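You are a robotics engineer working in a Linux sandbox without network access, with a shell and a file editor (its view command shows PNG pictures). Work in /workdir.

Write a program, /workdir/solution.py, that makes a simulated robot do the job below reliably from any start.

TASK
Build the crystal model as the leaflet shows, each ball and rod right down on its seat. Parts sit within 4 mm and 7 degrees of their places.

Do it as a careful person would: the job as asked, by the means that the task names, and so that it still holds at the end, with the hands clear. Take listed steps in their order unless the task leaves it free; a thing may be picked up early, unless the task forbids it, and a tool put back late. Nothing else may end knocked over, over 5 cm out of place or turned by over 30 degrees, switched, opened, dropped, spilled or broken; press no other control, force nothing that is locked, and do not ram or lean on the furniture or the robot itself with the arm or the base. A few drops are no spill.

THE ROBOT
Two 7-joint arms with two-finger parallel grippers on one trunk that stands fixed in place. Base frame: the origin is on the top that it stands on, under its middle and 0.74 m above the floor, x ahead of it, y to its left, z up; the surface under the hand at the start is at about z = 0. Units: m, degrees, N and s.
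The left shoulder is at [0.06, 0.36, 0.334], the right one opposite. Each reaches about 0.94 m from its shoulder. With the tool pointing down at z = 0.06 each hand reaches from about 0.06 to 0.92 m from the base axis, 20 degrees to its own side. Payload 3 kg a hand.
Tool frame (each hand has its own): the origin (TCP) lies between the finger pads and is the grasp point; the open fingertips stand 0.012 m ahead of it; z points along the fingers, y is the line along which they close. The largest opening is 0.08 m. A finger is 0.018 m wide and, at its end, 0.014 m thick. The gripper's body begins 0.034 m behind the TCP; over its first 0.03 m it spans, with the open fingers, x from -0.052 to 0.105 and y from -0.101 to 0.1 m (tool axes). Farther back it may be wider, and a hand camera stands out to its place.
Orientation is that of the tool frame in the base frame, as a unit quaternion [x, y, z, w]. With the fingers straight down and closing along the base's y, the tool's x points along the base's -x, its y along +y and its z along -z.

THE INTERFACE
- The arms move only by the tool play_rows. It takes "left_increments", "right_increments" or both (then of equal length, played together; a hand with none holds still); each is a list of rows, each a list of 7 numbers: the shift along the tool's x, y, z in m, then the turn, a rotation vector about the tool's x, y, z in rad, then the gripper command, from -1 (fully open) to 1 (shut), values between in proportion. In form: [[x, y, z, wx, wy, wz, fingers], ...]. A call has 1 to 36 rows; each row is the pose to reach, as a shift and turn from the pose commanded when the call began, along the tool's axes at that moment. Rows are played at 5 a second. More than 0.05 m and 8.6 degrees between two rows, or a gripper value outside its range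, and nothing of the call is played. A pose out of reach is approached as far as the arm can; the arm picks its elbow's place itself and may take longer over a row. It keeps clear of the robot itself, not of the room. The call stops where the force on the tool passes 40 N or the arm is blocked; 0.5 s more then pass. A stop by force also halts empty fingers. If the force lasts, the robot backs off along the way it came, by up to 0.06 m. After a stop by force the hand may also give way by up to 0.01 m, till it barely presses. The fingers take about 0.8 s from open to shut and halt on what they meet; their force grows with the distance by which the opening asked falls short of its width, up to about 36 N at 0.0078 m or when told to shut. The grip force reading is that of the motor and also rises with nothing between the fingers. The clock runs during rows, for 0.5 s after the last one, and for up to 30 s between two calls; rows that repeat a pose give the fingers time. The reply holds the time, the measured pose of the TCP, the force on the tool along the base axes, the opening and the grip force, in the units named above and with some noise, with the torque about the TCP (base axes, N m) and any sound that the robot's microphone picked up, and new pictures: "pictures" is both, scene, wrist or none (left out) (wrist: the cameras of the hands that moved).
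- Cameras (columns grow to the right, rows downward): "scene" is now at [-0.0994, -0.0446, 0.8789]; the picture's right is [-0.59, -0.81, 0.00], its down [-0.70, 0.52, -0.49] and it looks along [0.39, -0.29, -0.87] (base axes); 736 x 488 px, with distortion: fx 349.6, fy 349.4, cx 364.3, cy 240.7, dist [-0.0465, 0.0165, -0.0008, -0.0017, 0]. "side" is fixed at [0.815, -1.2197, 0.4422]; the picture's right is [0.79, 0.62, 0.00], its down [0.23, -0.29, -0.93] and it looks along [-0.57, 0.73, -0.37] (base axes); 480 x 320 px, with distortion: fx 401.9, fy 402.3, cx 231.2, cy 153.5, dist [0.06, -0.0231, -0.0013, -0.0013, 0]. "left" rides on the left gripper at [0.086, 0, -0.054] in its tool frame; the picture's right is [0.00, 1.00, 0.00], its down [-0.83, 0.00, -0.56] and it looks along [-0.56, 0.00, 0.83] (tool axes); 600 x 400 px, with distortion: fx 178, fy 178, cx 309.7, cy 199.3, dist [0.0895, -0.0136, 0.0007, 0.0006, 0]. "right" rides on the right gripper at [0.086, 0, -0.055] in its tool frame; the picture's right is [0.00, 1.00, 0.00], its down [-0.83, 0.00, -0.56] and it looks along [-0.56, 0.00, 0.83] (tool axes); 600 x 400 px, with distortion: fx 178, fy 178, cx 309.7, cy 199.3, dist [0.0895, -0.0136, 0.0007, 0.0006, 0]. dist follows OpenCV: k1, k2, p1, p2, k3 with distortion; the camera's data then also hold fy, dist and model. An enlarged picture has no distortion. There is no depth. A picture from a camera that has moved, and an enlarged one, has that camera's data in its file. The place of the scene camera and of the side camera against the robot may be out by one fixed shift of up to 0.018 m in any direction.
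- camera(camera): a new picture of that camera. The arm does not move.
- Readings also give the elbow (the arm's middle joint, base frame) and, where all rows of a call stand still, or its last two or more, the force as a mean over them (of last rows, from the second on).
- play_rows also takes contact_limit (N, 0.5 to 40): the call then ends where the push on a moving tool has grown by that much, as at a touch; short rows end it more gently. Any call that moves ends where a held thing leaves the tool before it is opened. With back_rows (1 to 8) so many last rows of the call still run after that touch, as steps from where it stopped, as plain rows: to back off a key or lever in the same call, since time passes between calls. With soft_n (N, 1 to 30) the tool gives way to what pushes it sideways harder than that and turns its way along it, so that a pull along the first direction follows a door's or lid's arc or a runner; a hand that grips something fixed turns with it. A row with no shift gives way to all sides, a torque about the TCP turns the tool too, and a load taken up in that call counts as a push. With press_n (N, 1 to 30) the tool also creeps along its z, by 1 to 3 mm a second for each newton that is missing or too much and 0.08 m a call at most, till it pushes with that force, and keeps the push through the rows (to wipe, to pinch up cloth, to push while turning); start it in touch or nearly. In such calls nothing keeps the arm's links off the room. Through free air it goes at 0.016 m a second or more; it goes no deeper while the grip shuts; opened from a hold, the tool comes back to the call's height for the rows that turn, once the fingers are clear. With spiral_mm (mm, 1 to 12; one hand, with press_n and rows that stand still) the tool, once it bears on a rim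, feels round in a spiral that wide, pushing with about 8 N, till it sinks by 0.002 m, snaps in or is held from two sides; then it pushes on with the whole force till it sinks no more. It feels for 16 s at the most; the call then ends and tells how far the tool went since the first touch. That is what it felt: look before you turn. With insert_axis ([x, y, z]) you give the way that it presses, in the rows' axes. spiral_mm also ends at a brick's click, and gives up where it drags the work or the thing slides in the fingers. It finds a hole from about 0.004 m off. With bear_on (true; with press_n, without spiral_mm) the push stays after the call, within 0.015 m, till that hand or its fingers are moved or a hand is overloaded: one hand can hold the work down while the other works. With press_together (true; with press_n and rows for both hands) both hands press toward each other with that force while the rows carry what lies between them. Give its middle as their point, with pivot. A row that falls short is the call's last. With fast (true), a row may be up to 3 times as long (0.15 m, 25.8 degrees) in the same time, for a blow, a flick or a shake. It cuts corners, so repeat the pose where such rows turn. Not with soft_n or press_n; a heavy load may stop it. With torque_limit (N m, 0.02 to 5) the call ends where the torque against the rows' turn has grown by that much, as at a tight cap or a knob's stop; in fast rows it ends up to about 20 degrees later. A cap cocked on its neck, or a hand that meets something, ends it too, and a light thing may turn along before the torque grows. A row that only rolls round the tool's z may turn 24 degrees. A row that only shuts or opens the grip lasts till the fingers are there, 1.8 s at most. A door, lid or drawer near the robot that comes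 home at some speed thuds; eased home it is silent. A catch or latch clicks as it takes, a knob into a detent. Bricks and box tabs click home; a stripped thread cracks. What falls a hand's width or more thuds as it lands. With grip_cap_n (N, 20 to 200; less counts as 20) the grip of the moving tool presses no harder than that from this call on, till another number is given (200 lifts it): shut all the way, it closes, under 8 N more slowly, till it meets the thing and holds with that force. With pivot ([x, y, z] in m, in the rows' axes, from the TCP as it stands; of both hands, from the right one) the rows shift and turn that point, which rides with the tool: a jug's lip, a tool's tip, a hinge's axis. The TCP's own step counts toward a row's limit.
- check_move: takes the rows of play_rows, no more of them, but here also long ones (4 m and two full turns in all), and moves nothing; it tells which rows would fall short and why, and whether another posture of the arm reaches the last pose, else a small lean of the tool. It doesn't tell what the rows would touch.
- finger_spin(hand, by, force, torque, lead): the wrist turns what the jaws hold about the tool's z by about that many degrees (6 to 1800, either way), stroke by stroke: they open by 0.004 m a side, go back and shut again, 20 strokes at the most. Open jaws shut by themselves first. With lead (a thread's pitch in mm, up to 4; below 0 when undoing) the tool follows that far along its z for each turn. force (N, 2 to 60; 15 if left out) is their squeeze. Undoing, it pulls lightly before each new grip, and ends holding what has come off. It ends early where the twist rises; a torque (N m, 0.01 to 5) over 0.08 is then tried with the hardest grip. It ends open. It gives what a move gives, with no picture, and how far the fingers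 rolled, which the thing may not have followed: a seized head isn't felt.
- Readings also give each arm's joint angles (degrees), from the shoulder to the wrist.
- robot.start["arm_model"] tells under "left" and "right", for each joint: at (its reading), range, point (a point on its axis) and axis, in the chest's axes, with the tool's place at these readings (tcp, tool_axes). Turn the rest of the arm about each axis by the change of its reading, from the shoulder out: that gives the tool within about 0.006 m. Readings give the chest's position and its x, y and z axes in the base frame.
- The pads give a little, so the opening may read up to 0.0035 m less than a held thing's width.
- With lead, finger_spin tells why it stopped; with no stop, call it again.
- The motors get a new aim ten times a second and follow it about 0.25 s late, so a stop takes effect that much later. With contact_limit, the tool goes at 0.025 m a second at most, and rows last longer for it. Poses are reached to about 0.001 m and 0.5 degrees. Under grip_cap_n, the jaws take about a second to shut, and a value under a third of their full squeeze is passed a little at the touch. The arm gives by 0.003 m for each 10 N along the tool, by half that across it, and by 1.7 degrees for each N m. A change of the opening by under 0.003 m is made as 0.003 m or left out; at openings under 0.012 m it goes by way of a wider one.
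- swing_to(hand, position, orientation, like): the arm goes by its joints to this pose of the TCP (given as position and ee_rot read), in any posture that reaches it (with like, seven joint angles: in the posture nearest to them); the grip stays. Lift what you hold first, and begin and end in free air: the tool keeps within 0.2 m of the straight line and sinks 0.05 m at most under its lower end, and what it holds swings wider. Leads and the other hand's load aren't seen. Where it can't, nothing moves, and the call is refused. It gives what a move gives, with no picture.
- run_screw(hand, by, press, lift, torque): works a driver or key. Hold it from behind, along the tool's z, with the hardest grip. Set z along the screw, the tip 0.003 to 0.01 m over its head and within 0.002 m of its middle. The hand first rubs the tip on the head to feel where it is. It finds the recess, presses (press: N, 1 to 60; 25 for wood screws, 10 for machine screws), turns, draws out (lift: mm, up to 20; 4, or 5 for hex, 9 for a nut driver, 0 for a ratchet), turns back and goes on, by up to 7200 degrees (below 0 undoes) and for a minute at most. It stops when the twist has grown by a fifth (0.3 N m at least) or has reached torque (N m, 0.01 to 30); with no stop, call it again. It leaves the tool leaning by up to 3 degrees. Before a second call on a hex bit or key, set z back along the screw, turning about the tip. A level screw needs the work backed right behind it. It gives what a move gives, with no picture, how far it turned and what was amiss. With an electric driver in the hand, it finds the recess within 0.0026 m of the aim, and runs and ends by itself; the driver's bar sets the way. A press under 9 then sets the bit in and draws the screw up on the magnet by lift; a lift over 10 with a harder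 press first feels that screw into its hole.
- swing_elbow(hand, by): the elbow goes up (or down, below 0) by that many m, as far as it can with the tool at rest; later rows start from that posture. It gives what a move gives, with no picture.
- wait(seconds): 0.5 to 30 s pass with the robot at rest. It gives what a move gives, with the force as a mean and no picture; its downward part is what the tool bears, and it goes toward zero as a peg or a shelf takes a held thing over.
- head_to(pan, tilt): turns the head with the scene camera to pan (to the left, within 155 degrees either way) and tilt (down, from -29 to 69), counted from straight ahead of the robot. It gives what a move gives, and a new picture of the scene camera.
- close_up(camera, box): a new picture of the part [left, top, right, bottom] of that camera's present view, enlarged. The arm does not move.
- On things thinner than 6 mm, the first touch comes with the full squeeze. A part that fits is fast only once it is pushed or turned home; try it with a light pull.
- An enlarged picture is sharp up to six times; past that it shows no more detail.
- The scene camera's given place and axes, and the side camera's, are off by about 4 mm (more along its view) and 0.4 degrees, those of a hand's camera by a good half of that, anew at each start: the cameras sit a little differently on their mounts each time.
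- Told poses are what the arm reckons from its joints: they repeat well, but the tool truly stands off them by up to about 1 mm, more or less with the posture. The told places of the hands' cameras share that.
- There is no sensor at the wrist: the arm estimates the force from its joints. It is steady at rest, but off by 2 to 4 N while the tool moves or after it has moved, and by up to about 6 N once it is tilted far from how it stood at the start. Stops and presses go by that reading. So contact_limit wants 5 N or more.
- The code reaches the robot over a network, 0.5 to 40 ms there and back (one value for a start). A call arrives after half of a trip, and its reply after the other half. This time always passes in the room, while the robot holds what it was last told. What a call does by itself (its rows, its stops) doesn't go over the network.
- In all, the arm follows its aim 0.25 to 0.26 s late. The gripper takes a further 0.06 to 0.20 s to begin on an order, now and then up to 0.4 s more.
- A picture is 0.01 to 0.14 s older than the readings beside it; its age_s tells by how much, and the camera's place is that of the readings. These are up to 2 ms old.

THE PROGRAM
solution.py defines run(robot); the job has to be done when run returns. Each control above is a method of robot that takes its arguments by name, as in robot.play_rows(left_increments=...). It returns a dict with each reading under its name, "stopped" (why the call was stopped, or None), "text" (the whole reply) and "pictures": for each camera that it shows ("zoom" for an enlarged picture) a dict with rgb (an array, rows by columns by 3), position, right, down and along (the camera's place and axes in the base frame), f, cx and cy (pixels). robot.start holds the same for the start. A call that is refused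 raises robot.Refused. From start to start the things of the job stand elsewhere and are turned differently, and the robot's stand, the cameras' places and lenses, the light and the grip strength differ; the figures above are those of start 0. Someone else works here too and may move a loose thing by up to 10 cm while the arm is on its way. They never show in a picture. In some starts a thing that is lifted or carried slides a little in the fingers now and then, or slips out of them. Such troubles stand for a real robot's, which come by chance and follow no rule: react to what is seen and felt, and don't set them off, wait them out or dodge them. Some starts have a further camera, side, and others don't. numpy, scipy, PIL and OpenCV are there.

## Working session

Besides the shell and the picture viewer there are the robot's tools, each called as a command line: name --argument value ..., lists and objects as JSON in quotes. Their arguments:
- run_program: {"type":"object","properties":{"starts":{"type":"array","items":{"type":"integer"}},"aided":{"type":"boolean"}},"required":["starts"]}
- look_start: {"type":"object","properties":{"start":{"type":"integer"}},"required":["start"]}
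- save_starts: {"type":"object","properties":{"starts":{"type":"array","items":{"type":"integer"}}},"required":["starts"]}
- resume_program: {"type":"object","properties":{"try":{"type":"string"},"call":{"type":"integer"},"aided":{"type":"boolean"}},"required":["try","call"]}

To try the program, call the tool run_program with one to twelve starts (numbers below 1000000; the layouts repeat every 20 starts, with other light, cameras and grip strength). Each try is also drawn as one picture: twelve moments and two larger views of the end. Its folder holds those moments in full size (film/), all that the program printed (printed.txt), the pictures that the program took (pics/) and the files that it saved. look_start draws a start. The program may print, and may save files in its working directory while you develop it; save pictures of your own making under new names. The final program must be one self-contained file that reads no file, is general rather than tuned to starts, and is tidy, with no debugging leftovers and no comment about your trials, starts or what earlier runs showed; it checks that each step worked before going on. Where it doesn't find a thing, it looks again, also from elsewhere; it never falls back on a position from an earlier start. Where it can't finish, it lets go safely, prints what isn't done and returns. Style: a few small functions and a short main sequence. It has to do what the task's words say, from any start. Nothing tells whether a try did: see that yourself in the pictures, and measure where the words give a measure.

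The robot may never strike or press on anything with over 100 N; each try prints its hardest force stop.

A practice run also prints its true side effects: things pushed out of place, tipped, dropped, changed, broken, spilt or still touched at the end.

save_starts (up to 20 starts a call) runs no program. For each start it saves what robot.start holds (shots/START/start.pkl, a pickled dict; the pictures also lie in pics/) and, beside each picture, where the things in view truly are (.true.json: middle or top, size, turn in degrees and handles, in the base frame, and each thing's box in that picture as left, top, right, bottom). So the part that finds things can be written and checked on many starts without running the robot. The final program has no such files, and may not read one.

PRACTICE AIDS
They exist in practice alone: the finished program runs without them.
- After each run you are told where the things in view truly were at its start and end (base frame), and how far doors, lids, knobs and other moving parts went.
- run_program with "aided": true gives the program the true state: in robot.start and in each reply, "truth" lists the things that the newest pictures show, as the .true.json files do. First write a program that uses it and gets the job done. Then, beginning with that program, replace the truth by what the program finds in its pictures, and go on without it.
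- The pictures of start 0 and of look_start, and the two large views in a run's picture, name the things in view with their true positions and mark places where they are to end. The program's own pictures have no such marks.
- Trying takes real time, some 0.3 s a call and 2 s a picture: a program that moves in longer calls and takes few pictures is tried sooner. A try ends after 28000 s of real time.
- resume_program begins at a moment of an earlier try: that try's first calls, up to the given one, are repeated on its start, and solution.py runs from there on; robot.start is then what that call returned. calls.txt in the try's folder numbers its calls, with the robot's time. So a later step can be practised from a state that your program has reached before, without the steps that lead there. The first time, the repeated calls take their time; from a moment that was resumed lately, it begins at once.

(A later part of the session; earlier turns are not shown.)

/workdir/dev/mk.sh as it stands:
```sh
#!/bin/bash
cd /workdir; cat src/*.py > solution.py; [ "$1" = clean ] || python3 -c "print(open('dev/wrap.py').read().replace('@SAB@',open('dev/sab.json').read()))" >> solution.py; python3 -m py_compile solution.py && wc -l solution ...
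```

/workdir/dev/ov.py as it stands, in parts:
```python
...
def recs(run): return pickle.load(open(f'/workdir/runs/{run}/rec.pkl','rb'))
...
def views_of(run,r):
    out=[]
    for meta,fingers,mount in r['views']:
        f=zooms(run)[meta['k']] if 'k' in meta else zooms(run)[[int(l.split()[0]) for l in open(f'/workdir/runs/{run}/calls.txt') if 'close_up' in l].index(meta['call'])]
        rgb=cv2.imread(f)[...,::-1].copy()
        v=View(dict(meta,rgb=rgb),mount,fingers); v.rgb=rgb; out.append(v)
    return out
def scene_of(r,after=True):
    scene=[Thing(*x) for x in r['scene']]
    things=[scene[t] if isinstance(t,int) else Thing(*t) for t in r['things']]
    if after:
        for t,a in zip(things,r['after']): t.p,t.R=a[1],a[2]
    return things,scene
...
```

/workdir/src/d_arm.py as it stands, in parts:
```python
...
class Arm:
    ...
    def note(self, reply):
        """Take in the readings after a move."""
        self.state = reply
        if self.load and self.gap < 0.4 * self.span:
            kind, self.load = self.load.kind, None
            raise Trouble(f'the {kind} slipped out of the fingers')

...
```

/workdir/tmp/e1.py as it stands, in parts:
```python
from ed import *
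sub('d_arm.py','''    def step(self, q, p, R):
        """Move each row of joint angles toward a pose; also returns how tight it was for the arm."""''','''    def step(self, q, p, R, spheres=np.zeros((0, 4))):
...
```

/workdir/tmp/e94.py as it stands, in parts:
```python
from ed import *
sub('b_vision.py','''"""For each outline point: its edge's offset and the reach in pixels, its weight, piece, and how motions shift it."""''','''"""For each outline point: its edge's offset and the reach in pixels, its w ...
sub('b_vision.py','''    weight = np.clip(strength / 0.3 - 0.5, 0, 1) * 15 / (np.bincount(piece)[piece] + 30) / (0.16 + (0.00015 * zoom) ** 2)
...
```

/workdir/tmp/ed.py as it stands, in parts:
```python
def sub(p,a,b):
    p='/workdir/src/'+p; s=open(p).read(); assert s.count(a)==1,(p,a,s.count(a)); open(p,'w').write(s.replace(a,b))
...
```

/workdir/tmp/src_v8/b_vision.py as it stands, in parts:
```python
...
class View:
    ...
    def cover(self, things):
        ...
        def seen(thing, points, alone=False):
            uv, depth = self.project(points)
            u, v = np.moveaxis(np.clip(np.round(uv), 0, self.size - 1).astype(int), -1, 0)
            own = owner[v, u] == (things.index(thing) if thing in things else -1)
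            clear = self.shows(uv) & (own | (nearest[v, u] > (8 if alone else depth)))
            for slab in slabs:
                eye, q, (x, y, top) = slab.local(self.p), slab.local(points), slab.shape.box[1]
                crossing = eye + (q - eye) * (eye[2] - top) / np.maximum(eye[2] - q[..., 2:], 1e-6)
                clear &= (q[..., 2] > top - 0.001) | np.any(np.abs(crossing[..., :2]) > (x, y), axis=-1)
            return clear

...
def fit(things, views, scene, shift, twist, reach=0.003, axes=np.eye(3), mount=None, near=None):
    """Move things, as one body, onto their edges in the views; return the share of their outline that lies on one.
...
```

```bash
cd /workdir; grep -B4 -A14 "held thing left the tool; the commanded pose is now" runs/028_start67/log.txt | cut -c1-260 | head -30; echo; sed -n '/^\[ 407/,/^\[ 540/p' runs/028_start74/log.txt | grep -v "spot_seat" | cut -c1-170 | awk 'NR<40 || NR>95' | head -90
```

```text
[  92  150.9] TOOK red ball cpu 3.1 posture [  0.64 -53.61   0.08  93.31  -0.     0.11   0.  ] load (-0.3 0.0 7.8) tilt 6 roll -0 
[  93  150.9] #28 spot_load red ball share 0.88 d (-0.6 1.9 1.1) rot [1.8 1.7 0.2] tilt 2.5 
[  93  150.9] #29 spot_load red ball share 0.87 d (-0.5 1.9 1.0) rot [1.7 1.8 0.2] tilt 2.5 
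[  95  155.3]   play 21  (315.0 -528.4 98.9) err (-2.0 -0.1 -3.0) tip (-1.9 -0.2 -3.0) F [2.1, -0.5, -0.7] gap 0.0235 q [-16  -7 -19 170 -13  20 -34] elb [ 0.09 -0.4   0.66] stopped in row 19 (right hand): the held thing left the tool; the comm 
[  95  155.3] TROUBLE in carry : a move was stopped: stopped in row 19 (right hand): the held thing left the tool; the commanded pose is now the measured one
[  97  156.9]   play 5  (315.3 -528.2 158.6) err (0.3 0.2 -0.3) tip (0.2 0.3 -0.3) F [0.2, -0.9, -1.2] gap 0.0 q [-18 -22 -18 170 -14  36 -32] elb [ 0.01 -0.37  0.66]  
[  98  160.3]   play 14  (459.3 -529.8 380.7) err (-0.7 0.2 0.7) F [-0.1, 0.7, -1.1] gap 0.0 q [-12 -11  -7 121  -8  87 -18] elb [ 0.08 -0.38  0.66]  
[  99  162.1]   swing_to 0  (460.3 -530.0 380.6)  F [-0.7, 1.5, 0.1] gap 0.0 q [-50 -12  28 121  -2  87 -23] elb [ 0.09 -0.34  0.66]  
[ 101  166.5]   play 19  (348.7 -931.0 384.4) err (0.7 0.1 -0.3) F [0.9, 0.9, -0.5] gap 0.0 q [-68  20  11  83 -16  86 -55] elb [ 0.14 -0.53  0.6 ]  
[ 105  169.9]   play 13  (407.2 -726.5 366.4) err (0.1 -0.4 -0.1) F [0.1, -2.0, -1.1] gap 0.0 q [-56   2  16 109 -15  87 -37] elb [ 0.13 -0.42  0.65]  
[ 109  173.2]   play 13  (348.9 -520.9 384.3) err (0.9 0.2 -0.4) F [1.7, -0.6, 0.7] gap 0.0 q [-50 -35  20 140   3  85 -35] elb [ 0.01 -0.25  0.64]  
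[ 113  176.5]   play 13  (408.0 -316.6 365.9) err (0.9 -0.5 -0.6) F [-0.3, -0.5, 0.0] gap 0.0 q [-41 -28  41 132  15  94 -10] elb [ 0.02 -0.26  0.64]  
[ 117  179.9]   play 13  (347.7 -110.5 384.2) err (-0.3 0.6 -0.5) F [0.6, -0.4, -0.6] gap 0.0 q [-27 -42  50 132  34  94   8] elb [-0.06 -0.22  0.6 ]  
[ 119  179.9] #30 STOCK cpu 9.7 mount (2.7 0.6 -3.2 -2.3 -4.4 1.0) missing {} built 2 []
[ 120  197.2]   play 20  (458.0 -530.9 380.5) err (-2.0 -0.9 0.5) F [0.2, 2.2, -0.7] gap 0.0479 q [-56 -13  33 121  -1  87 -24] elb [ 0.1  -0.33  0.66]  
[ 121  199.3]   swing_to 0  (460.2 -529.7 380.1)  F [0.7, 0.5, 0.8] gap 0.0479 q [ -6 -10 -13 121  -8  88 -17] elb [ 0.08 -0.38  0.66]  
[ 124  203.2]   play 16  (336.5 -555.8 95.9) err (-0.7 -1.9 -0.1) F [2.7, 0.0, 0.7] gap 0.0479 q [-15  -1 -21 163  -3  24  -3] elb [ 0.12 -0.41  0.65]  
[ 125  203.2] #31 spot_part red ball share 0.91 d (1.0 0.4 -0.1) rot [ 0.1 -0.  -0.1] tilt 0.1 
[ 126  204.4]   play 3  (337.9 -553.4 70.6) err (-0.2 0.1 -0.2) F [0.6, -0.4, 1.6] gap 0.0479 q [-14   5 -19 163   4  19  -7] elb [ 0.16 -0.41  0.64]  

[ 407  539.3]   play 6  (255.9 -371.2 93.4) err (0.4 1.1 0.2) tip (0.4 1.1 0.2) F [0.4, 1.1, 1.7] gap 0.0085 q [-44 -13  37 173  29  48   2] elb [ 0.09 -0.32  0.66]  
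[ 407  539.3] TOOK corner rod cpu 4.5 posture [  0.2   -3.27   0.09 -34.01   0.     0.51  -0.  ] load (-6.1 0.0 9.8) tilt -60 roll -0 TOSPARE
[ 409  539.3] #144 spot_load corner rod share 0.99 d (-0.5 0.0 -0.1) rot [-0.1 -0.1  0.2] tilt 89.4 
[ 409  539.3] #145 spot_load corner rod share 0.99 d (-0.5 0.0 -0.1) rot [-0.1 -0.1  0.2] tilt 89.5 
[ 411  547.4]   play 32  (389.2 -210.8 197.7) err (0.8 -2.2 -0.7) tip (0.3 -2.0 -0.6) F [0.3, 0.6, 1.6] gap 0.0085 q [   3   -3   -1  150   54   74 -149] elb [ 0.13 -0.36
[ 412  549.1]   play 6  (391.8 -199.2 132.6) err (0.5 0.8 -0.1) tip (0.8 0.5 -0.2) F [-1.3, 1.7, 1.4] gap 0.0085 q [   4   12    0  145   55   72 -158] elb [ 0.2  -0.35  
[ 414  549.1] #146 spot_load corner rod share 1.00 d (-0.8 -0.6 -0.3) rot [ 0.1 -0.3 -0.1] tilt 0.2 
[ 414  549.1] #147 spot_load corner rod share 1.00 d (-0.8 -0.6 -0.3) rot [ 0.1 -0.3 -0.1] tilt 0.2 
[ 417  551.6]   play 8 14 (391.1 -201.2 104.4) err (-0.1 -0.6 0.4) tip (-0.0 -0.3 0.4) F [1.6, 1.8, 2.0] gap 0.0085 q [   4   16    0  144   56   70 -162] elb [ 0.23 -0.3
[ 419  551.6] #150 spot_load corner rod share 1.00 d (0.1 0.0 0.2) rot [ 0.  -0.1 -0. ] tilt 0.3 
[ 419  551.6] #151 spot_load corner rod share 1.00 d (0.1 0.0 0.2) rot [ 0.  -0.1 -0. ] tilt 0.3 
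[ 422  553.1]   play 3 14 (391.0 -199.5 94.7) err (-0.1 1.0 -0.5) tip (-0.5 0.9 -0.4) F [-0.2, 1.9, 2.5] gap 0.0085 q [   4   18    1  143   56   69 -162] elb [ 0.24 -0.3
[ 423  555.7]   play 12 12 (391.6 -200.5 74.2) err (0.5 0.0 10.0) tip (0.8 0.3 10.1) F [1.2, 1.6, 3.4] gap 0.0085 q [   1   22    3  142   57   67 -164] elb [ 0.25 -0.35 
[ 425  555.7] #154 spot_load corner rod share 0.50 d (-0.0 0.2 0.1) rot [-0.3 -0.2  0.5] tilt 0.3 
[ 425  555.7] #155 spot_load corner rod share 0.50 d (0.0 0.2 0.1) rot [-0.3 -0.2  0.5] tilt 0.3 
[ 426  555.7] #156 SEARCH corner rod
[ 428  555.7] #157 spot_load corner rod share 0.71 d (0.1 -0.0 -0.9) rot [ 0.   1.6 -0.1] tilt 7.0 
[ 428  555.7] #158 spot_load corner rod share 0.70 d (0.1 -0.0 -0.9) rot [ 0.   1.7 -0.1] tilt 7.0 
[ 428  555.7]   short 15.0
[ 429  566.8]   play 7  (390.9 -200.6 116.9) err (-0.2 -0.1 -0.3) tip (-0.2 -0.2 -0.3) F [-1.6, 0.5, 0.4] gap 0.0085 q [   1   14    3  145   55   70 -159] elb [ 0.22 -0.
[ 431  566.8] #159 spot_load corner rod share 0.66 d (0.2 -0.0 0.0) rot [-0.   0.5 -0. ] tilt 6.5 
[ 431  566.8] #160 spot_load corner rod share 0.65 d (0.4 -0.0 0.1) rot [ 0.   0.5 -0. ] tilt 6.4 
[ 432  566.8] #161 SEARCH corner rod
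[ 434  566.8] #162 spot_load corner rod share 0.99 d (0.0 -0.2 -0.1) rot [ 0.1 -0.  -0.1] tilt 0.9 
[ 434  566.8] #163 spot_load corner rod share 0.99 d (0.0 -0.2 -0.2) rot [ 0.1 -0.  -0.1] tilt 0.9 
[ 437  577.9]   play 4 14 (390.3 -199.8 103.8) err (-0.3 0.1 0.3) tip (-0.4 -0.2 0.2) F [0.6, 0.5, 0.2] gap 0.0085 q [   0   16    3  144   56   69 -161] elb [ 0.23 -0.35
[ 439  577.9] #166 spot_load corner rod share 1.00 d (0.4 -0.0 0.2) rot [-0.  0.  0.] tilt 0.3 
[ 439  577.9] #167 spot_load corner rod share 1.00 d (0.4 -0.0 0.2) rot [-0.  0.  0.] tilt 0.3 
[ 442  579.6]   play 4 14 (390.3 -199.9 94.9) err (-0.3 -0.0 0.2) tip (0.0 0.0 0.1) F [-0.9, 1.4, 1.5] gap 0.0085 q [   0   18    4  144   57   68 -163] elb [ 0.24 -0.35 
[ 443  582.2]   play 12 12 (391.3 -200.2 73.4) err (0.7 -0.3 9.7) tip (0.5 -0.2 9.7) F [-1.8, 0.5, 2.3] gap 0.0085 q [   0   22    4  142   57   67 -164] elb [ 0.26 -0.35
[ 445  582.2] #170 spot_load corner rod share 0.50 d (-0.3 -0.1 -0.1) rot [-0.2  0.1  0.3] tilt 0.5 
[ 445  582.2] #171 spot_load corner rod share 0.50 d (-0.3 -0.1 -0.1) rot [-0.2  0.1  0.3] tilt 0.5 
[ 446  582.2] #172 SEARCH corner rod
[ 448  582.2] #173 spot_load corner rod share 0.79 d (-0.0 -0.0 -1.4) rot [ 0.1  2.8 -0.1] tilt 6.4 
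[ 448  582.2] #174 spot_load corner rod share 0.79 d (-0.1 -0.0 -1.0) rot [-0.   2.1 -0.1] tilt 7.1 
[ 448  582.2]   short 18.2
[ 449  591.9]   play 7  (390.5 -200.0 116.7) err (-0.1 -0.1 -0.0) tip (-0.2 -0.0 0.0) F [-0.1, 1.8, 2.2] gap 0.0085 q [   0   14    4  145   55   70 -160] elb [ 0.22 -0.3
[ 451  591.9] #175 spot_load corner rod share 0.65 d (0.5 0.3 0.2) rot [ 0.1  0.4 -0.2] tilt 6.6 
[ 451  591.9] #176 spot_load corner rod share 0.68 d (0.2 0.3 -0.0) rot [ 0.1  0.3 -0.2] tilt 6.7 
[ 521  675.8]   play 6  (261.4 -639.2 163.8) err (-0.2 0.5 0.1) F [-1.1, 1.6, 0.9] gap 0.0245 q [ -41   17  -32  134   38   93 -168] elb [ 0.15 -0.5   0.62]  
[ 523  675.8] #225 put corner rod share 0.99 d (-0.8 0.1 0.5) rot [ 0.1  0.1 -0. ] tilt 0.1 
[ 523  675.8] PUT corner rod 11 cpu 12.8 posture [  0.34 -54.2    0.16 125.55  -0.02  -1.09   0.  ]
[ 526  690.6]   play 36  (265.7 -190.6 176.3) err (-1.2 -1.0 -1.6) F [-0.7, -0.2, 1.2] gap 0.0245 q [  13  -13   17  158   21   70 -166] elb [ 0.06 -0.34  0.66]  
[ 527  691.4]   play 1  (267.1 -189.3 178.8) err (0.2 0.3 0.9) F [-0.5, -1.3, -0.2] gap 0.0245 q [  13  -14   17  158   21   70 -165] elb [ 0.06 -0.34  0.66]  
[ 529  691.4] #226 spot_part corner rod share 0.99 d (0.8 -0.2 0.4) rot [-0.1  0.  -0.2] tilt 0.1 
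[ 530  692.7]   play 3  (267.6 -189.7 141.9) err (-0.1 0.0 -0.3) F [-0.6, -0.1, 2.1] gap 0.0245 q [  13   -7   17  158   22   63 -167] elb [ 0.09 -0.33  0.66]  
[ 531  694.4]   play 6 10 (267.4 -189.4 116.8) err (-0.3 0.3 -0.4) F [-1.7, -0.4, 1.2] gap 0.0245 q [  13   -2   17  158   21   58 -166] elb [ 0.12 -0.32  0.65]  
[ 532  695.5]   play 2  (267.9 -189.7 116.8) err (0.5 -0.3 0.0) F [-0.3, -0.4, 0.8] gap 0.009 q [  13   -2   17  158   21   58 -166] elb [ 0.12 -0.32  0.65]  
[ 533  697.3]   play 6  (267.6 -189.9 167.3) err (-0.3 -0.2 0.5) tip (-0.1 -0.2 0.5) F [1.0, -1.6, 0.6] gap 0.009 q [  13  -12   16  158   21   68 -165] elb [ 0.07 -0.33 
[ 533  697.3] TOOK corner rod cpu 7.0 posture [  0.27  39.33   0.17 140.31   0.01  -0.63   0.  ] load (22.6 0.0 34.3) tilt -36 roll 0 
[ 535  697.3] #227 spot_load corner rod share 1.00 d (0.1 -0.3 0.3) rot [ 0.1 -0.  -0. ] tilt 0.1 
[ 535  697.3] #228 spot_load corner rod share 1.00 d (0.1 -0.3 0.3) rot [ 0.1 -0.  -0. ] tilt 0.1 
[ 537  703.3]   play 25  (249.8 -489.5 206.3) err (-0.7 0.1 -0.3) tip (-0.7 0.0 -0.3) F [-1.9, 1.7, 1.8] gap 0.009 q [ -27  -25  -20  163    8   74 -157] elb [-0.01 -0.35
[ 539  703.3] #229 spot_load corner rod share 1.00 d (-0.5 -0.3 0.5) rot [-0.2  0.   0.1] tilt 0.3 
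[ 539  703.3] #230 spot_load corner rod share 1.00 d (-0.5 -0.3 0.5) rot [-0.2  0.   0.1] tilt 0.3 
[ 542  706.1]   play 8 14 (249.8 -490.8 178.9) err (0.0 0.2 0.7) tip (0.2 0.3 0.7) F [-1.3, 1.7, 0.6] gap 0.009 q [ -26  -20  -21  164    9   69 -159] elb [ 0.01 -0.37  0
[ 544  706.1] #233 spot_load corner rod share 1.00 d (0.1 -0.2 0.2) rot [ 0.1 -0.  -0. ] tilt 0.2 
[ 544  706.1] #234 spot_load corner rod share 1.00 d (0.1 -0.2 0.2) rot [ 0.1 -0.  -0. ] tilt 0.2 
[ 547  708.1]   play 4 14 (250.1 -491.3 169.2) err (0.1 -0.1 -0.5) tip (0.2 -0.6 -0.5) F [-0.7, -0.7, 2.6] gap 0.009 q [ -26  -19  -21  164    9   67 -160] elb [ 0.02 -0.
[ 548  710.7]   play 12 12 (250.6 -491.8 149.3) err (0.6 -0.6 10.6) tip (0.3 -0.4 10.6) F [-1.2, 0.0, 1.9] gap 0.009 q [ -25  -14  -22  164   11   63 -162] elb [ 0.04 -0.
[ 550  710.7] #237 spot_load corner rod share 1.00 d (-0.1 0.2 0.3) rot [-0.2 -0.1  0.1] tilt 0.4 
[ 550  710.7] #238 spot_load corner rod share 1.00 d (-0.1 0.2 0.3) rot [-0.2 -0.1  0.1] tilt 0.4 
[ 550  710.7]   short 0.6
[ 551  712.0]   play 2  (249.9 -491.0 149.1) err (-0.7 0.8 -0.2) F [-0.1, 0.8, 0.2] gap 0.0239 q [ -25  -14  -22  164   11   63 -162] elb [ 0.04 -0.39  0.66]  
[ 552  713.8]   play 6  (249.9 -491.3 209.2) err (0.0 -0.3 0.1) F [-0.4, 1.1, 3.0] gap 0.0239 q [ -26  -25  -21  162    7   75 -156] elb [-0.01 -0.36  0.65]  
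[ 554  713.8] #239 put corner rod share 0.92 d (-0.2 -0.2 0.6) rot [0.1 0.1 0. ] tilt 0.2 
[ 554  713.8] PUT corner rod 12 cpu 1.2 posture [  0.23 -34.66   0.21 144.54   0.01  -0.63   0.  ]
[ 555  723.4]   play 25  (459.3 -530.7 380.2) err (-0.7 -0.7 0.2) F [-1.2, -1.0, 1.3] gap 0.0239 q [-48 -12  26 121  -2  87 -23] elb [ 0.09 -0.34  0.66]  
[ 556  726.6]   swing_to 0  (460.0 -529.8 379.6)  F [-1.6, -0.5, 1.6] gap 0.0239 q [ 36 -17 -50 120 -17  90  -8] elb [ 0.06 -0.44  0.65]  
[ 559  731.0]   play 19  (264.3 -248.5 178.4) err (-1.4 0.1 0.9) F [-0.6, -0.9, 3.3] gap 0.0239 q [ 57 -30 -25 169 -23  64  -8] elb [ 0.04 -0.46  0.64]  
[ 561  731.0] #240 spot_part corner rod share 0.95 d (0.4 0.2 0.1) rot [-0.   0.1 -0.1] tilt 0.1 
[ 562  732.4]   play 3  (266.5 -248.0 142.2) err (0.2 0.4 0.3) F [-0.6, 0.7, 0.6] gap 0.0239 q [ 57 -22 -26 170 -24  55  -7] elb [ 0.06 -0.42  0.66]  
[ 563  734.3]   play 7 10 (266.3 -248.4 116.9) err (0.0 -0.0 0.0) F [0.8, -1.2, 0.4] gap 0.0239 q [ 58 -16 -27 170 -24  48  -7] elb [ 0.08 -0.39  0.66]  
[ 564  735.4]   play 2  (266.3 -248.4 117.0) err (0.0 0.0 0.1) F [0.7, -1.1, 0.5] gap 0.0098 q [ 58 -16 -27 170 -24  48  -7] elb [ 0.08 -0.39  0.66]  
[ 565  737.4]   play 6  (266.8 -248.9 166.6) err (0.5 -0.5 -0.4) tip (0.5 -0.5 -0.4) F [-1.4, -0.2, -0.3] gap 0.0 q [ 58 -27 -26 169 -24  61  -7] elb [ 0.05 -0.45  0.65] 
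[ 565  737.4] TROUBLE in take : the corner rod slipped out of the fingers
[ 566  738.8]   play 2  (266.8 -248.9 166.6) err (0.0 0.0 0.0) F [-1.5, -0.3, -0.5] gap 0.0239 q [ 58 -27 -26 169 -24  61  -7] elb [ 0.05 -0.45  0.65]  
[ 568  740.5]   play 6  (266.2 -249.2 227.2) err (-0.6 -0.3 0.6) F [-0.4, -1.3, 2.7] gap 0.0239 q [ 56 -38 -22 166 -22  75  -8] elb [ 0.01 -0.49  0.63]  
[ 570  745.4]   play 21  (358.9 -109.5 384.1) err (0.2 0.8 -0.5) F [-1.5, 0.0, -0.2] gap 0.0239 q [ 53 -23 -15 133   3  81  39] elb [ 0.05 -0.42  0.66]  
[ 574  748.8]   play 13  (417.8 -315.8 366.1) err (-0.0 -0.5 -0.3) F [-0.5, -1.0, 1.4] gap 0.0239 q [ 44 -23 -34 131  -7  92  16] elb [ 0.05 -0.44  0.65]  
[ 578  752.1]   play 13  (358.7 -520.4 384.2) err (-0.0 -0.1 -0.4) F [0.4, -1.3, 1.9] gap 0.0239 q [ 28 -44 -42 137 -27  94   1] elb [-0.07 -0.49  0.61]  
[ 581  754.5]   play 9  (460.2 -529.7 379.8) err (0.2 0.3 -0.2) F [-1.8, -0.7, 0.6] gap 0.0239 q [ 40 -19 -54 120 -18  91  -7] elb [ 0.06 -0.45  0.65]  
[ 582  757.5]   swing_to 0  (460.1 -530.0 380.2)  F [-1.8, 0.2, 0.3] gap 0.0239 q [-38 -11  17 121  -4  87 -21] elb [ 0.09 -0.35  0.66]  
[ 584  760.5]   play 12  (417.8 -725.3 365.9) err (-0.0 0.0 -0.5) F [-1.0, -0.1, 0.8] gap 0.0239 q [-46   3   6 108 -15  88 -36] elb [ 0.14 -0.43  0.65]  
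[ 588  763.9]   play 13  (359.4 -930.7 384.6) err (0.7 -0.4 0.0) F [-1.2, -0.6, 1.7] gap 0.0239 q [-58  21   0  82 -12  85 -57] elb [ 0.16 -0.52  0.6 ]  
[ 590  763.9] #241 STOCK cpu 7.7 mount (-1.4 -0.6 2.5 1.1 1.4 -0.6) missing {} built 12 []
[ 591  780.5]   play 19  (459.4 -529.8 381.8) err (-0.6 0.2 1.8) F [-0.3, 0.6, 1.2] gap 0.0239 q [-35 -11  14 121  -4  88 -21] elb [ 0.09 -0.36  0.66]  
[ 592  783.3]   swing_to 0  (459.6 -529.8 380.3)  F [2.1, 1.1, 1.5] gap 0.0239 q [ 36 -17 -51 120 -17  90  -8] elb [ 0.06 -0.44  0.65]  
[ 595  787.8]   play 19  (266.2 -249.5 176.9) err (0.1 -0.5 -1.0) F [-0.4, -2.0, 0.9] gap 0.0239 q [ 58 -30 -26 169 -24  64  -7] elb [ 0.04 -0.46  0.65]  
[ 597  787.8] #242 spot_part corner rod share 0.96 d (0.4 0.2 0.1) rot [-0.   0.1 -0. ] tilt 0.1 
```

```bash
cd /workdir; python3 dev/ov.py 028_start74 3 480 150 154 157
```

```text
(no output)
```

View /workdir/tmp/a.png

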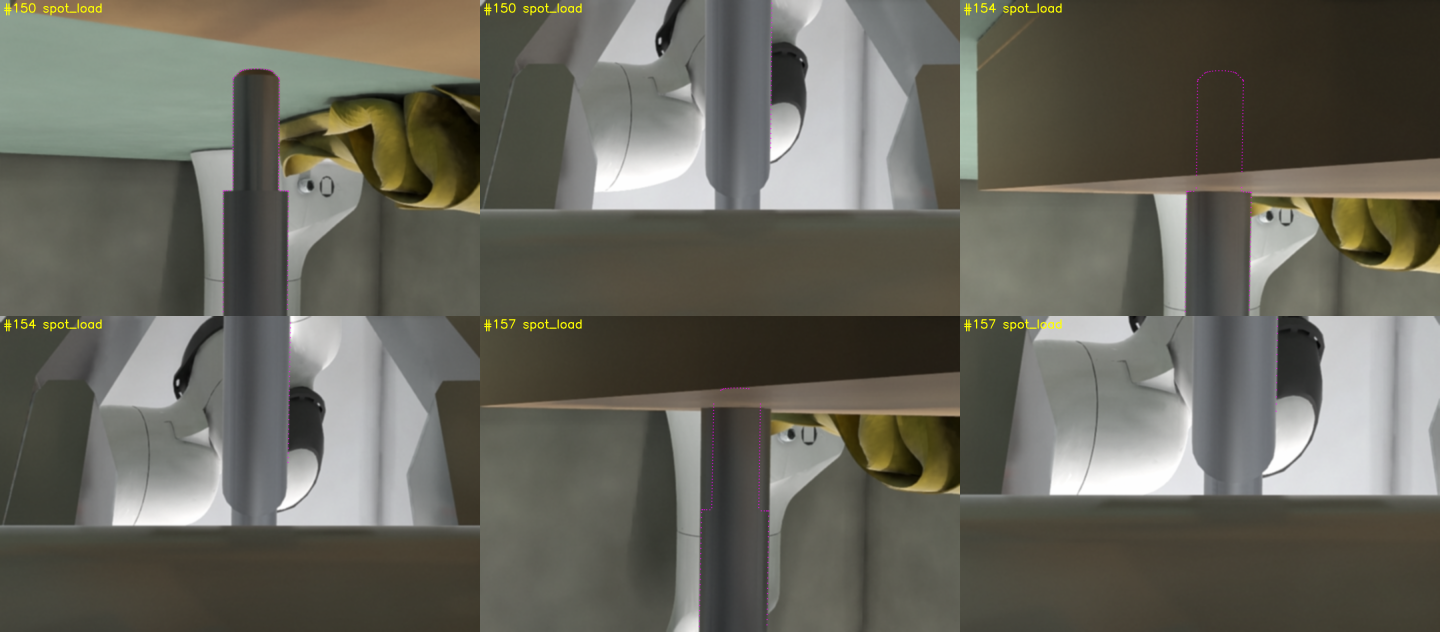

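```bash
cd /workdir/tmp; cat > e5.py <<'E'
from ed import *
sub('b_vision.py','''                clear &= (q[..., 2] > top - 0.001) | np.any(np.abs(crossing[..., :2]) > (x, y), axis=-1)
''','''                beside = np.any(np.abs([q[..., :2], crossing[..., :2]]) > (x, y), axis=-1)
                clear &= (q[..., 2] > top - 0.001) | beside.all(axis=0)
''')
sub('d_arm.py','''        if self.load and self.gap < 0.4 * self.span:''','''        if self.load and (self.gap < 0.4 * self.span or 'left the tool' in (reply['stopped'] or '')):''')
E
python3 e5.py; cd ..; cat > tmp/t110.py <<'E'
import sys; sys.path.insert(0,'/workdir/dev')
from ov import *
for run,I in (('028_start74',(154,170,150,229,237)),('028_start81',(105,))):
  R=recs(run)
  for i in I:
    r=R[i]; things,scene=scene_of(r,False); things,scene=scene_of(r); V=views_of(run,r); sh,tw,reach,ax,_,near=r['args']
    print(i,round(r['share'],2),round(fit(things,V,scene,sh,tw,reach,ax),2))
E
python3 tmp/t110.py; grep -h "swing_to" runs/028_start81/log.txt | head -1 | cut -c1-200; sed -n 1,400p src/c_find.py
```

```text
154 0.5 0.86
170 0.5 0.86
150 1.0 1.0
229 1.0 1.0
237 1.0 1.0
105 0.9 0.91
[  37   69.7]   swing_to 0  (460.1 -529.9 379.9)  F [-1.1, 0.6, -1.1] gap 0.0799 q [ 36 -17 -51 120 -17  90  -9] elb [ 0.06 -0.44  0.65]  


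# ---------------------------------------------------------------- finding things

AREA = np.array([[0.02, -1.16], [0.66, 0.1]])       # the part of the table that is searched
CELL = 0.002
WAYS = directions(2)


def contours(mask):
    return cv2.findContours(mask, cv2.RETR_EXTERNAL, cv2.CHAIN_APPROX_NONE)[0]


def ball_sights(view, colour):
    """The direction and angular radius of each round patch of that colour."""
    mask, sights = view.patches(colour), []
    for contour in contours(mask) if colour == 'blue' else ():      # its shaft cuts into the blue ball's patch
        cv2.fillConvexPoly(mask, cv2.convexHull(contour), 1)
    for contour in contours(mask):
        area, rim = cv2.contourArea(contour), view.rays(contour[view.shows(contour, 1)].astype(float))
        if area < 50 or len(rim) < 20:
            continue
        inside = cv2.distanceTransform(cv2.drawContours(0 * mask, [contour], 0, 1, -1), cv2.DIST_L2, 5)
        while inside.max() > max(4, 0.1 * np.sqrt(area)):
            _, size, _, peak = cv2.minMaxLoc(inside)
            cv2.circle(inside, peak, int(1.5 * size), 0, -1)
            way = view.rays(np.array([peak], float))[0]
            radius = np.percentile(angle(rim, way), 100 * min(0.7, 3 * size / len(rim)))
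            for slack in (0.3, 0.2, 0.12, 0.08, 0.07, 0.07):
                near = np.abs(angle(rim, way) - radius) < slack * radius
                if near.sum() > 8:
                    plane = np.linalg.lstsq(rim[near], np.ones(near.sum()), rcond=None)[0]
                    way, radius = unit(plane), np.degrees(np.arccos(min(1 - 1e-9, 1 / norm(plane))))
            sectors = np.unique(np.argmax(rim[near] @ spokes(way, 24).T, axis=1))
            if len(sectors) > 11 and all(angle(way, w) > 0.5 * r for w, r in sights):
                sights.append((way, 1.04 * radius + np.degrees(1 / view.f)))      # its rim mirrors the surroundings
    return sights


def find_balls(views, colour):
    """Where balls of that colour are, each seen in at least two views."""
    shape = SHAPES[colour]
    sights = [(v, way, shape.radius / np.sin(np.radians(radius)))
              for v in views for way, radius in ball_sights(v, colour)]
    if not sights:
        return []
    eyes, ways, ranges = (np.array(column) for column in zip(*[(v.p, way, far) for v, way, far in sights]))
    guesses = []
    for i, j in itertools.combinations(range(len(sights)), 2):
        if norm(eyes[i] - eyes[j]) > 0.03 and angle(ways[i], ways[j]) > 6:
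            s, t = np.linalg.lstsq(np.c_[ways[i], -ways[j]], eyes[j] - eyes[i], rcond=None)[0]
            p = (eyes[i] + s * ways[i] + eyes[j] + t * ways[j]) / 2
            misfit = np.hypot(norm(np.cross(p - eyes, ways)) / 0.004, (norm(p - eyes) / ranges - 1) / 0.11)
            if max(misfit[i], misfit[j]) < 1 and 0.005 < p[2] < 0.215:
                guesses.append((np.maximum(1 - misfit ** 2, 0), p, [i, j]))
    found, free = [], np.ones(len(sights), bool)
    for votes, p, pair in sorted(guesses, key=lambda g: -g[0].sum()):
        if free[pair].all() and all(norm(p - t.p) > 1.5 * shape.radius for t in found):
            free &= votes == 0
            found.append(Thing(colour, p))
    return found


def aloft(points, scene):
    """Which points lie above the table and the plates."""
    outside = [box_distance(t.local(points + 0.003 * UP), t.shape.box) > 0 for t in scene if t.kind in PLATES]
    return np.all([points[..., 2] > -0.003] + outside, axis=0)


def showing(views, points):
    return [view for view in views if view.shows(view.project(points)[0]).any()]


def shaft_contrast(views, scene, a, b):
    """How plainly both sides of a shaft show, for each pair of end points a and b."""
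    points = a[:, None] + np.linspace(0.04, 0.96, 12)[:, None] * (b - a)[:, None]
    total, count = np.zeros(len(a)), 4
    for view in showing(views, points):
        side = 0.005 * unit(np.cross((b - a)[:, None], points - view.p))
        left, right = view.project(points + side)[0], view.project(points - side)[0]
        width, normal = norm(left - right), unit(left - right)
        seen = view.cover(scene)(None, points) & (norm(left[:, :1] - left[:, -1:]) > 2 * width)
        span = np.maximum(0.12 * width, 1.2)[..., None]
        plain = np.sqrt(view.contrast(left, normal, span) * view.contrast(right, normal, span))
        total, count = total + np.sum(seen * plain, axis=1), count + seen.sum(axis=1)
    return total / count


def aim_stem(part, views, scene, ways):
    """The rod turned about its ball to those of these ways that the views bear out best."""
    scene, guesses = scene + [Thing(part.shape.colour, part.p)], []
    merit = np.mean([shaft_contrast(views, scene, part.p + low * ways, part.p + high * ways)
                     for low, high in part.shape.stems], axis=0)
    for _ in range(5):
        way = ways[merit.argmax()]
        merit[angle(ways, way) < 5] = -1
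        guesses.append(part.turned(align(part.axis, way)))
    return guesses


def steel_judge(views, scene):
    """A function that tells how plainly a lying shaft shows by its tint, from 0 to 1, for each pair of end points."""
    covers = {view: view.cover(scene) for view in views}

    def plainness(ends):
        spans = np.diff(ends, axis=1)
        points = ends[:, :1] + np.linspace(0.01, 0.99, 14)[:, None] * spans
        total, count = np.zeros(len(ends)), 1 + 0.8 * len(views)
        for view in showing(views, points):
            side = np.cross(unit(spans), unit(points - view.p))
            tints = [view.sample(view.steel, view.project(points + r * unit(side))[0])
                     for r in (-0.007, -0.002, 0.002, 0.007)]
            rise = np.maximum(np.minimum(*tints[1:3]) - np.maximum(*tints[::3]), 0)
            seen = covers[view](None, points, alone=True) * norm(side) ** 2
            total, count = total + np.sum(seen * np.tanh(rise / 0.045), axis=1), count + seen.sum(axis=1)
        return total / count * aloft(points - 0.005 * UP, scene).mean(axis=1)

    return plainness


def steel_spots(views, scene):
    """Points low over the table at which most views show a narrow patch of steel that the scene doesn't explain."""
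    (x0, y0), (x1, y1) = AREA
    grid = np.mgrid[x0:x1:0.005, y0:y1:0.005, 0.007:0.1:0.005].reshape(3, -1).T
    grid, total, count = grid[aloft(grid, scene)], 0, 1
    for view in views:
        ridges = cv2.morphologyEx(view.steel, cv2.MORPH_TOPHAT, np.ones((int(view.f / 20),) * 2))
        seen = view.cover(scene)(None, grid, alone=True)
        total, count = total + seen * (view.sample(ridges, view.project(grid)[0]) > 0.045), count + seen
    return grid[total > 0.55 * count]


def rod_ends(middles, ways):
    return middles[..., None, :] + SHAPES['corner rod'].foot * np.stack([-ways, ways], axis=-2)


def hone_rod(ends, plainness):
    """The ends of a corner rod, moved to where it shows best nearby."""
    scatter = np.random.default_rng(0).normal(size=(500, 2, 2)) * (np.arange(500) > 0)[:, None, None]
    for spread in np.geomspace(0.006, 0.0005, 7):
        tries = ends + spread * scatter @ spokes(unit(ends[1] - ends[0]), 4)[:2]
        a, b = tries[plainness(tries).argmax()]
        tries = rod_ends((a + b) / 2 + np.linspace(-8, 8, 61)[:, None] * spread * unit(b - a), unit(b - a))
        ends = tries[plainness(tries).argmax()]
    return ends


def find_rod(views, scene, near=None):
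    """The plainest corner rod that lies or leans anywhere, or near the given one; or None."""
    plainness, honed = steel_judge(views, scene), []
    if near:
        guesses = rod_ends(near.p[None], near.axis)
    else:
        spots = steel_spots(views, scene)
        pairs = cKDTree(spots).query_pairs(0.1, output_type='ndarray')
        a, b = spots[np.random.default_rng(0).permutation(pairs)[:30000].T]
        guesses = rod_ends((a + b) / 2, unit(a - b))[norm(a - b) > 0.03]
    guesses = guesses[np.argsort(-plainness(guesses))]
    while len(guesses) and len(honed) < 5:
        honed.append(hone_rod(guesses[0], plainness))
        guesses = guesses[norm(guesses.mean(axis=1) - guesses[0].mean(axis=0)) > 0.02]
    merit = plainness(np.reshape(honed, (-1, 2, 3)))
    if merit.max(initial=0) < 0.5:
        return None
    a, b = sorted(honed[merit.argmax()], key=lambda end: end[2])
    rod = Thing('corner rod', (a + b) / 2, align(UP, b - a))
    sunk = (rod.moved(-drop * UP) for drop in np.arange(0.003, -0.005, -0.0005))     # it seems higher than it is
    return next((t for t in sunk if aloft(t.beads()[:, :3] - 0.008 * UP, scene).all()), rod)


def bore_contrast(part, views, scene, ways, held):
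    """How plainly the mouth of a ball's bore shows, for each of these ways that the bore may run.
    It is dark, unless the ball is held up and something pale shows through."""
    total, count, around, colour = 0, 0.7, spokes(ways, 8), part.shape.colour
    for view in views:
        glow = np.dstack([view.log[..., 1 if colour == 'green' else 0], view.tint(colour)])
        facing = ways @ unit(view.p - part.p)
        mouth = part.p + 0.0158 * np.sign(facing)[:, None] * ways
        seen = np.clip((np.abs(facing) - 0.3) / 0.3, 0, 1) * view.cover(scene + [part])(part, mouth)
        inner, outer = (view.sample(glow, view.project(mouth[:, None] + r * around)[0]) for r in (0.0022, 0.0058))
        darker, paler = np.moveaxis(outer - inner, -1, 0)
        plain = np.clip(np.sort(darker + 0.7 * held * np.maximum(paler, 0), axis=1)[:, :6], -0.5, 0.8).mean(axis=1)
        total, count = total + seen * plain, count + seen
    return total / count


def aim_bore(part, views, scene, ways, held=False):
    """The ball turned to the one of these ways in which its bore shows best, and how well it does."""
    merit = bore_contrast(part, views, scene, ways, held)
    return part.turned(align(part.axis, ways[merit.argmax()])), merit.max()


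def identify(ball, views, scene, doubt=0.15):
    """The part that a coloured ball belongs to, as it lies among the other things of the scene; or None.
    A red ball counts as a stemmed one unless a bore shows more plainly than the doubt."""
    if fit([ball], views, scene + [ball], 0.003, 0) < 0.3 or not aloft(ball.p - 0.012 * UP, scene):
        return None
    upright = Thing({'green': 'green ball', 'red': 'red ball', 'blue': 'centre rod'}[ball.kind], ball.p)
    if not upright.shape.stems:
        bored, plain = aim_bore(upright, views, scene, WAYS[WAYS[:, 2] >= 0])
        if plain > doubt or ball.kind == 'green':
            part = upright if angle(bored.axis, UP) < 12 else bored
            fit([part], views, scene + [part], 0.002, 4 * (part is bored))
            return part
        upright.kind = 'stemmed ball'
    tips = ball.p - upright.shape.foot * WAYS
    resting = aloft(tips, scene) & (tips[:, 2] < 0.065) & (WAYS[:, 2] > (-0.3 if ball.kind == 'red' else 0))
    guesses = aim_stem(upright, views, scene, WAYS[resting]) if resting.any() else []
    shares = {guess: fit([guess], views, scene + [guess], 0.002, 4) for guess in guesses}
    if tips[0, 2] > -0.004:
        shares[upright] = fit([upright], views, scene + [upright], 0.002, 0) + 0.08
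    return max(shares, key=shares.get, default=None)


def plan_edges(views, z, tone):
    """The edges of that tone as they lie in the level plane at height z: a map of capped gradients."""
    x, y = (np.arange(low, high, CELL) for low, high in AREA.T)
    grid = np.stack([*np.meshgrid(x, y), np.full((len(y), len(x)), z)], axis=-1)
    total, count = 0, 0.5
    for view in views:
        uv = view.project(grid)[0]
        plan = cv2.GaussianBlur(view.sample(view.tint(tone), uv), (0, 0), 0.8)
        slope = np.dstack(np.gradient(plan)[::-1])
        seen = view.shows(uv, 6)[..., None]
        total, count = total + seen * slope / (norm(slope)[..., None] + 0.03), count + seen
    return (total / count).astype('f4')


def square_guesses(edges, rectangles, count=3):
    """The best places and turns for nested rectangles (half length, half width, 1 if the tone lies inside else -1)."""
    half = int(max(np.hypot(x, y) for x, y, _ in rectangles) / CELL) + 2
    padded = cv2.copyMakeBorder(edges, half, half, half, half, cv2.BORDER_CONSTANT)
    best, yaws = np.zeros(edges.shape[:2]), np.zeros(edges.shape[:2])
    for yaw in np.arange(0, 90 if rectangles[0][0] == rectangles[0][1] else 180, 2.0):
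        template, R = np.zeros((2 * half + 1, 2 * half + 1, 2), 'f4'), turn('z', yaw)[:2, :2]
        for x, y, sign in rectangles:
            corners = np.array([(-x, -y), (x, -y), (x, y), (-x, y)]) @ R.T / CELL + half
            for a, b in zip(corners, np.roll(corners, -1, axis=0)):
                u, v = np.round(np.linspace(a, b, 200)).astype(int).T
                template[v, u] = sign * unit(b - a)[::-1] * [-1, 1]
        merit = cv2.matchTemplate(padded, template, cv2.TM_CCORR) / np.sum(template ** 2)
        best, yaws = np.maximum(best, merit), np.where(merit > best, yaw, yaws)
    for _ in range(count):
        _, _, _, (u, v) = cv2.minMaxLoc(best)
        yield AREA[0] + CELL * np.array([u, v]), yaws[v, u]
        cv2.circle(best, (u, v), 4, 0, -1)


def find_square(views, kind, scene, known=None):
    """Find the base, the rack or the tray, first where it is known to have stood; or None."""
    def match(plate):
        return fit([plate], views, scene, (0.004, 0.004, 0.0007), (0, 0, 2), 0.005)

    if known and match(known) > 0.5:
        return known
    rim, tone, _ = SHAPES[kind].marks[0]
    guesses = [Thing(kind, np.r_[xy, 0], turn('z', (yaw + 90) % 180 - 90))
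               for xy, yaw in square_guesses(plan_edges(views, rim[2, 2], tone), [(*rim[2, :2], 1)])]
    shares = {guess: match(guess) for guess in guesses + [known] * bool(known)}
    return max((guess for guess in shares if shares[guess] > 0.35), key=shares.get, default=None)


def find_frame(views, scene):
    """Find the frame on its rails, or else lying level or aslant at another height; or None."""
    found = []
    for z in (0.021, 0.004, 0.012, 0.03, 0.04, 0.05, 0.135, 0.15, 0.16, 0.17, 0.18):
        for xy, yaw in square_guesses(plan_edges(views, z + 0.002, 'dark'), [(0.074, 0.074, 1), (0.066, 0.066, -1)], 2):
            frame = Thing('frame', np.r_[xy, z], turn('z', yaw))
            tilt = 5 if found else 0.05
            for reach in (0.008, 0.003):
                share = fit([frame], views, scene, (0.004, 0.004, tilt / 500), (tilt, tilt, 2), reach)
            if share > (0.75 if found else 0.6):
                return frame
            found.append((share, frame))
    share, frame = max(found, key=lambda pair: pair[0])
    return frame if share > 0.5 else None
```

```bash
cd /workdir/tmp; cat > e6.py <<'E'
from ed import *
sub('d_arm.py','''(reply['stopped'] or '')''','''str(reply.get('stopped'))''')
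E
python3 e6.py; cd ..; awk 'length>120' src/*.py; cat dev/sab.json; rm -rf tmp/src_v9; cp -r src tmp/src_v9; bash dev/mk.sh
```

```text
{}
1820 solution.py
```

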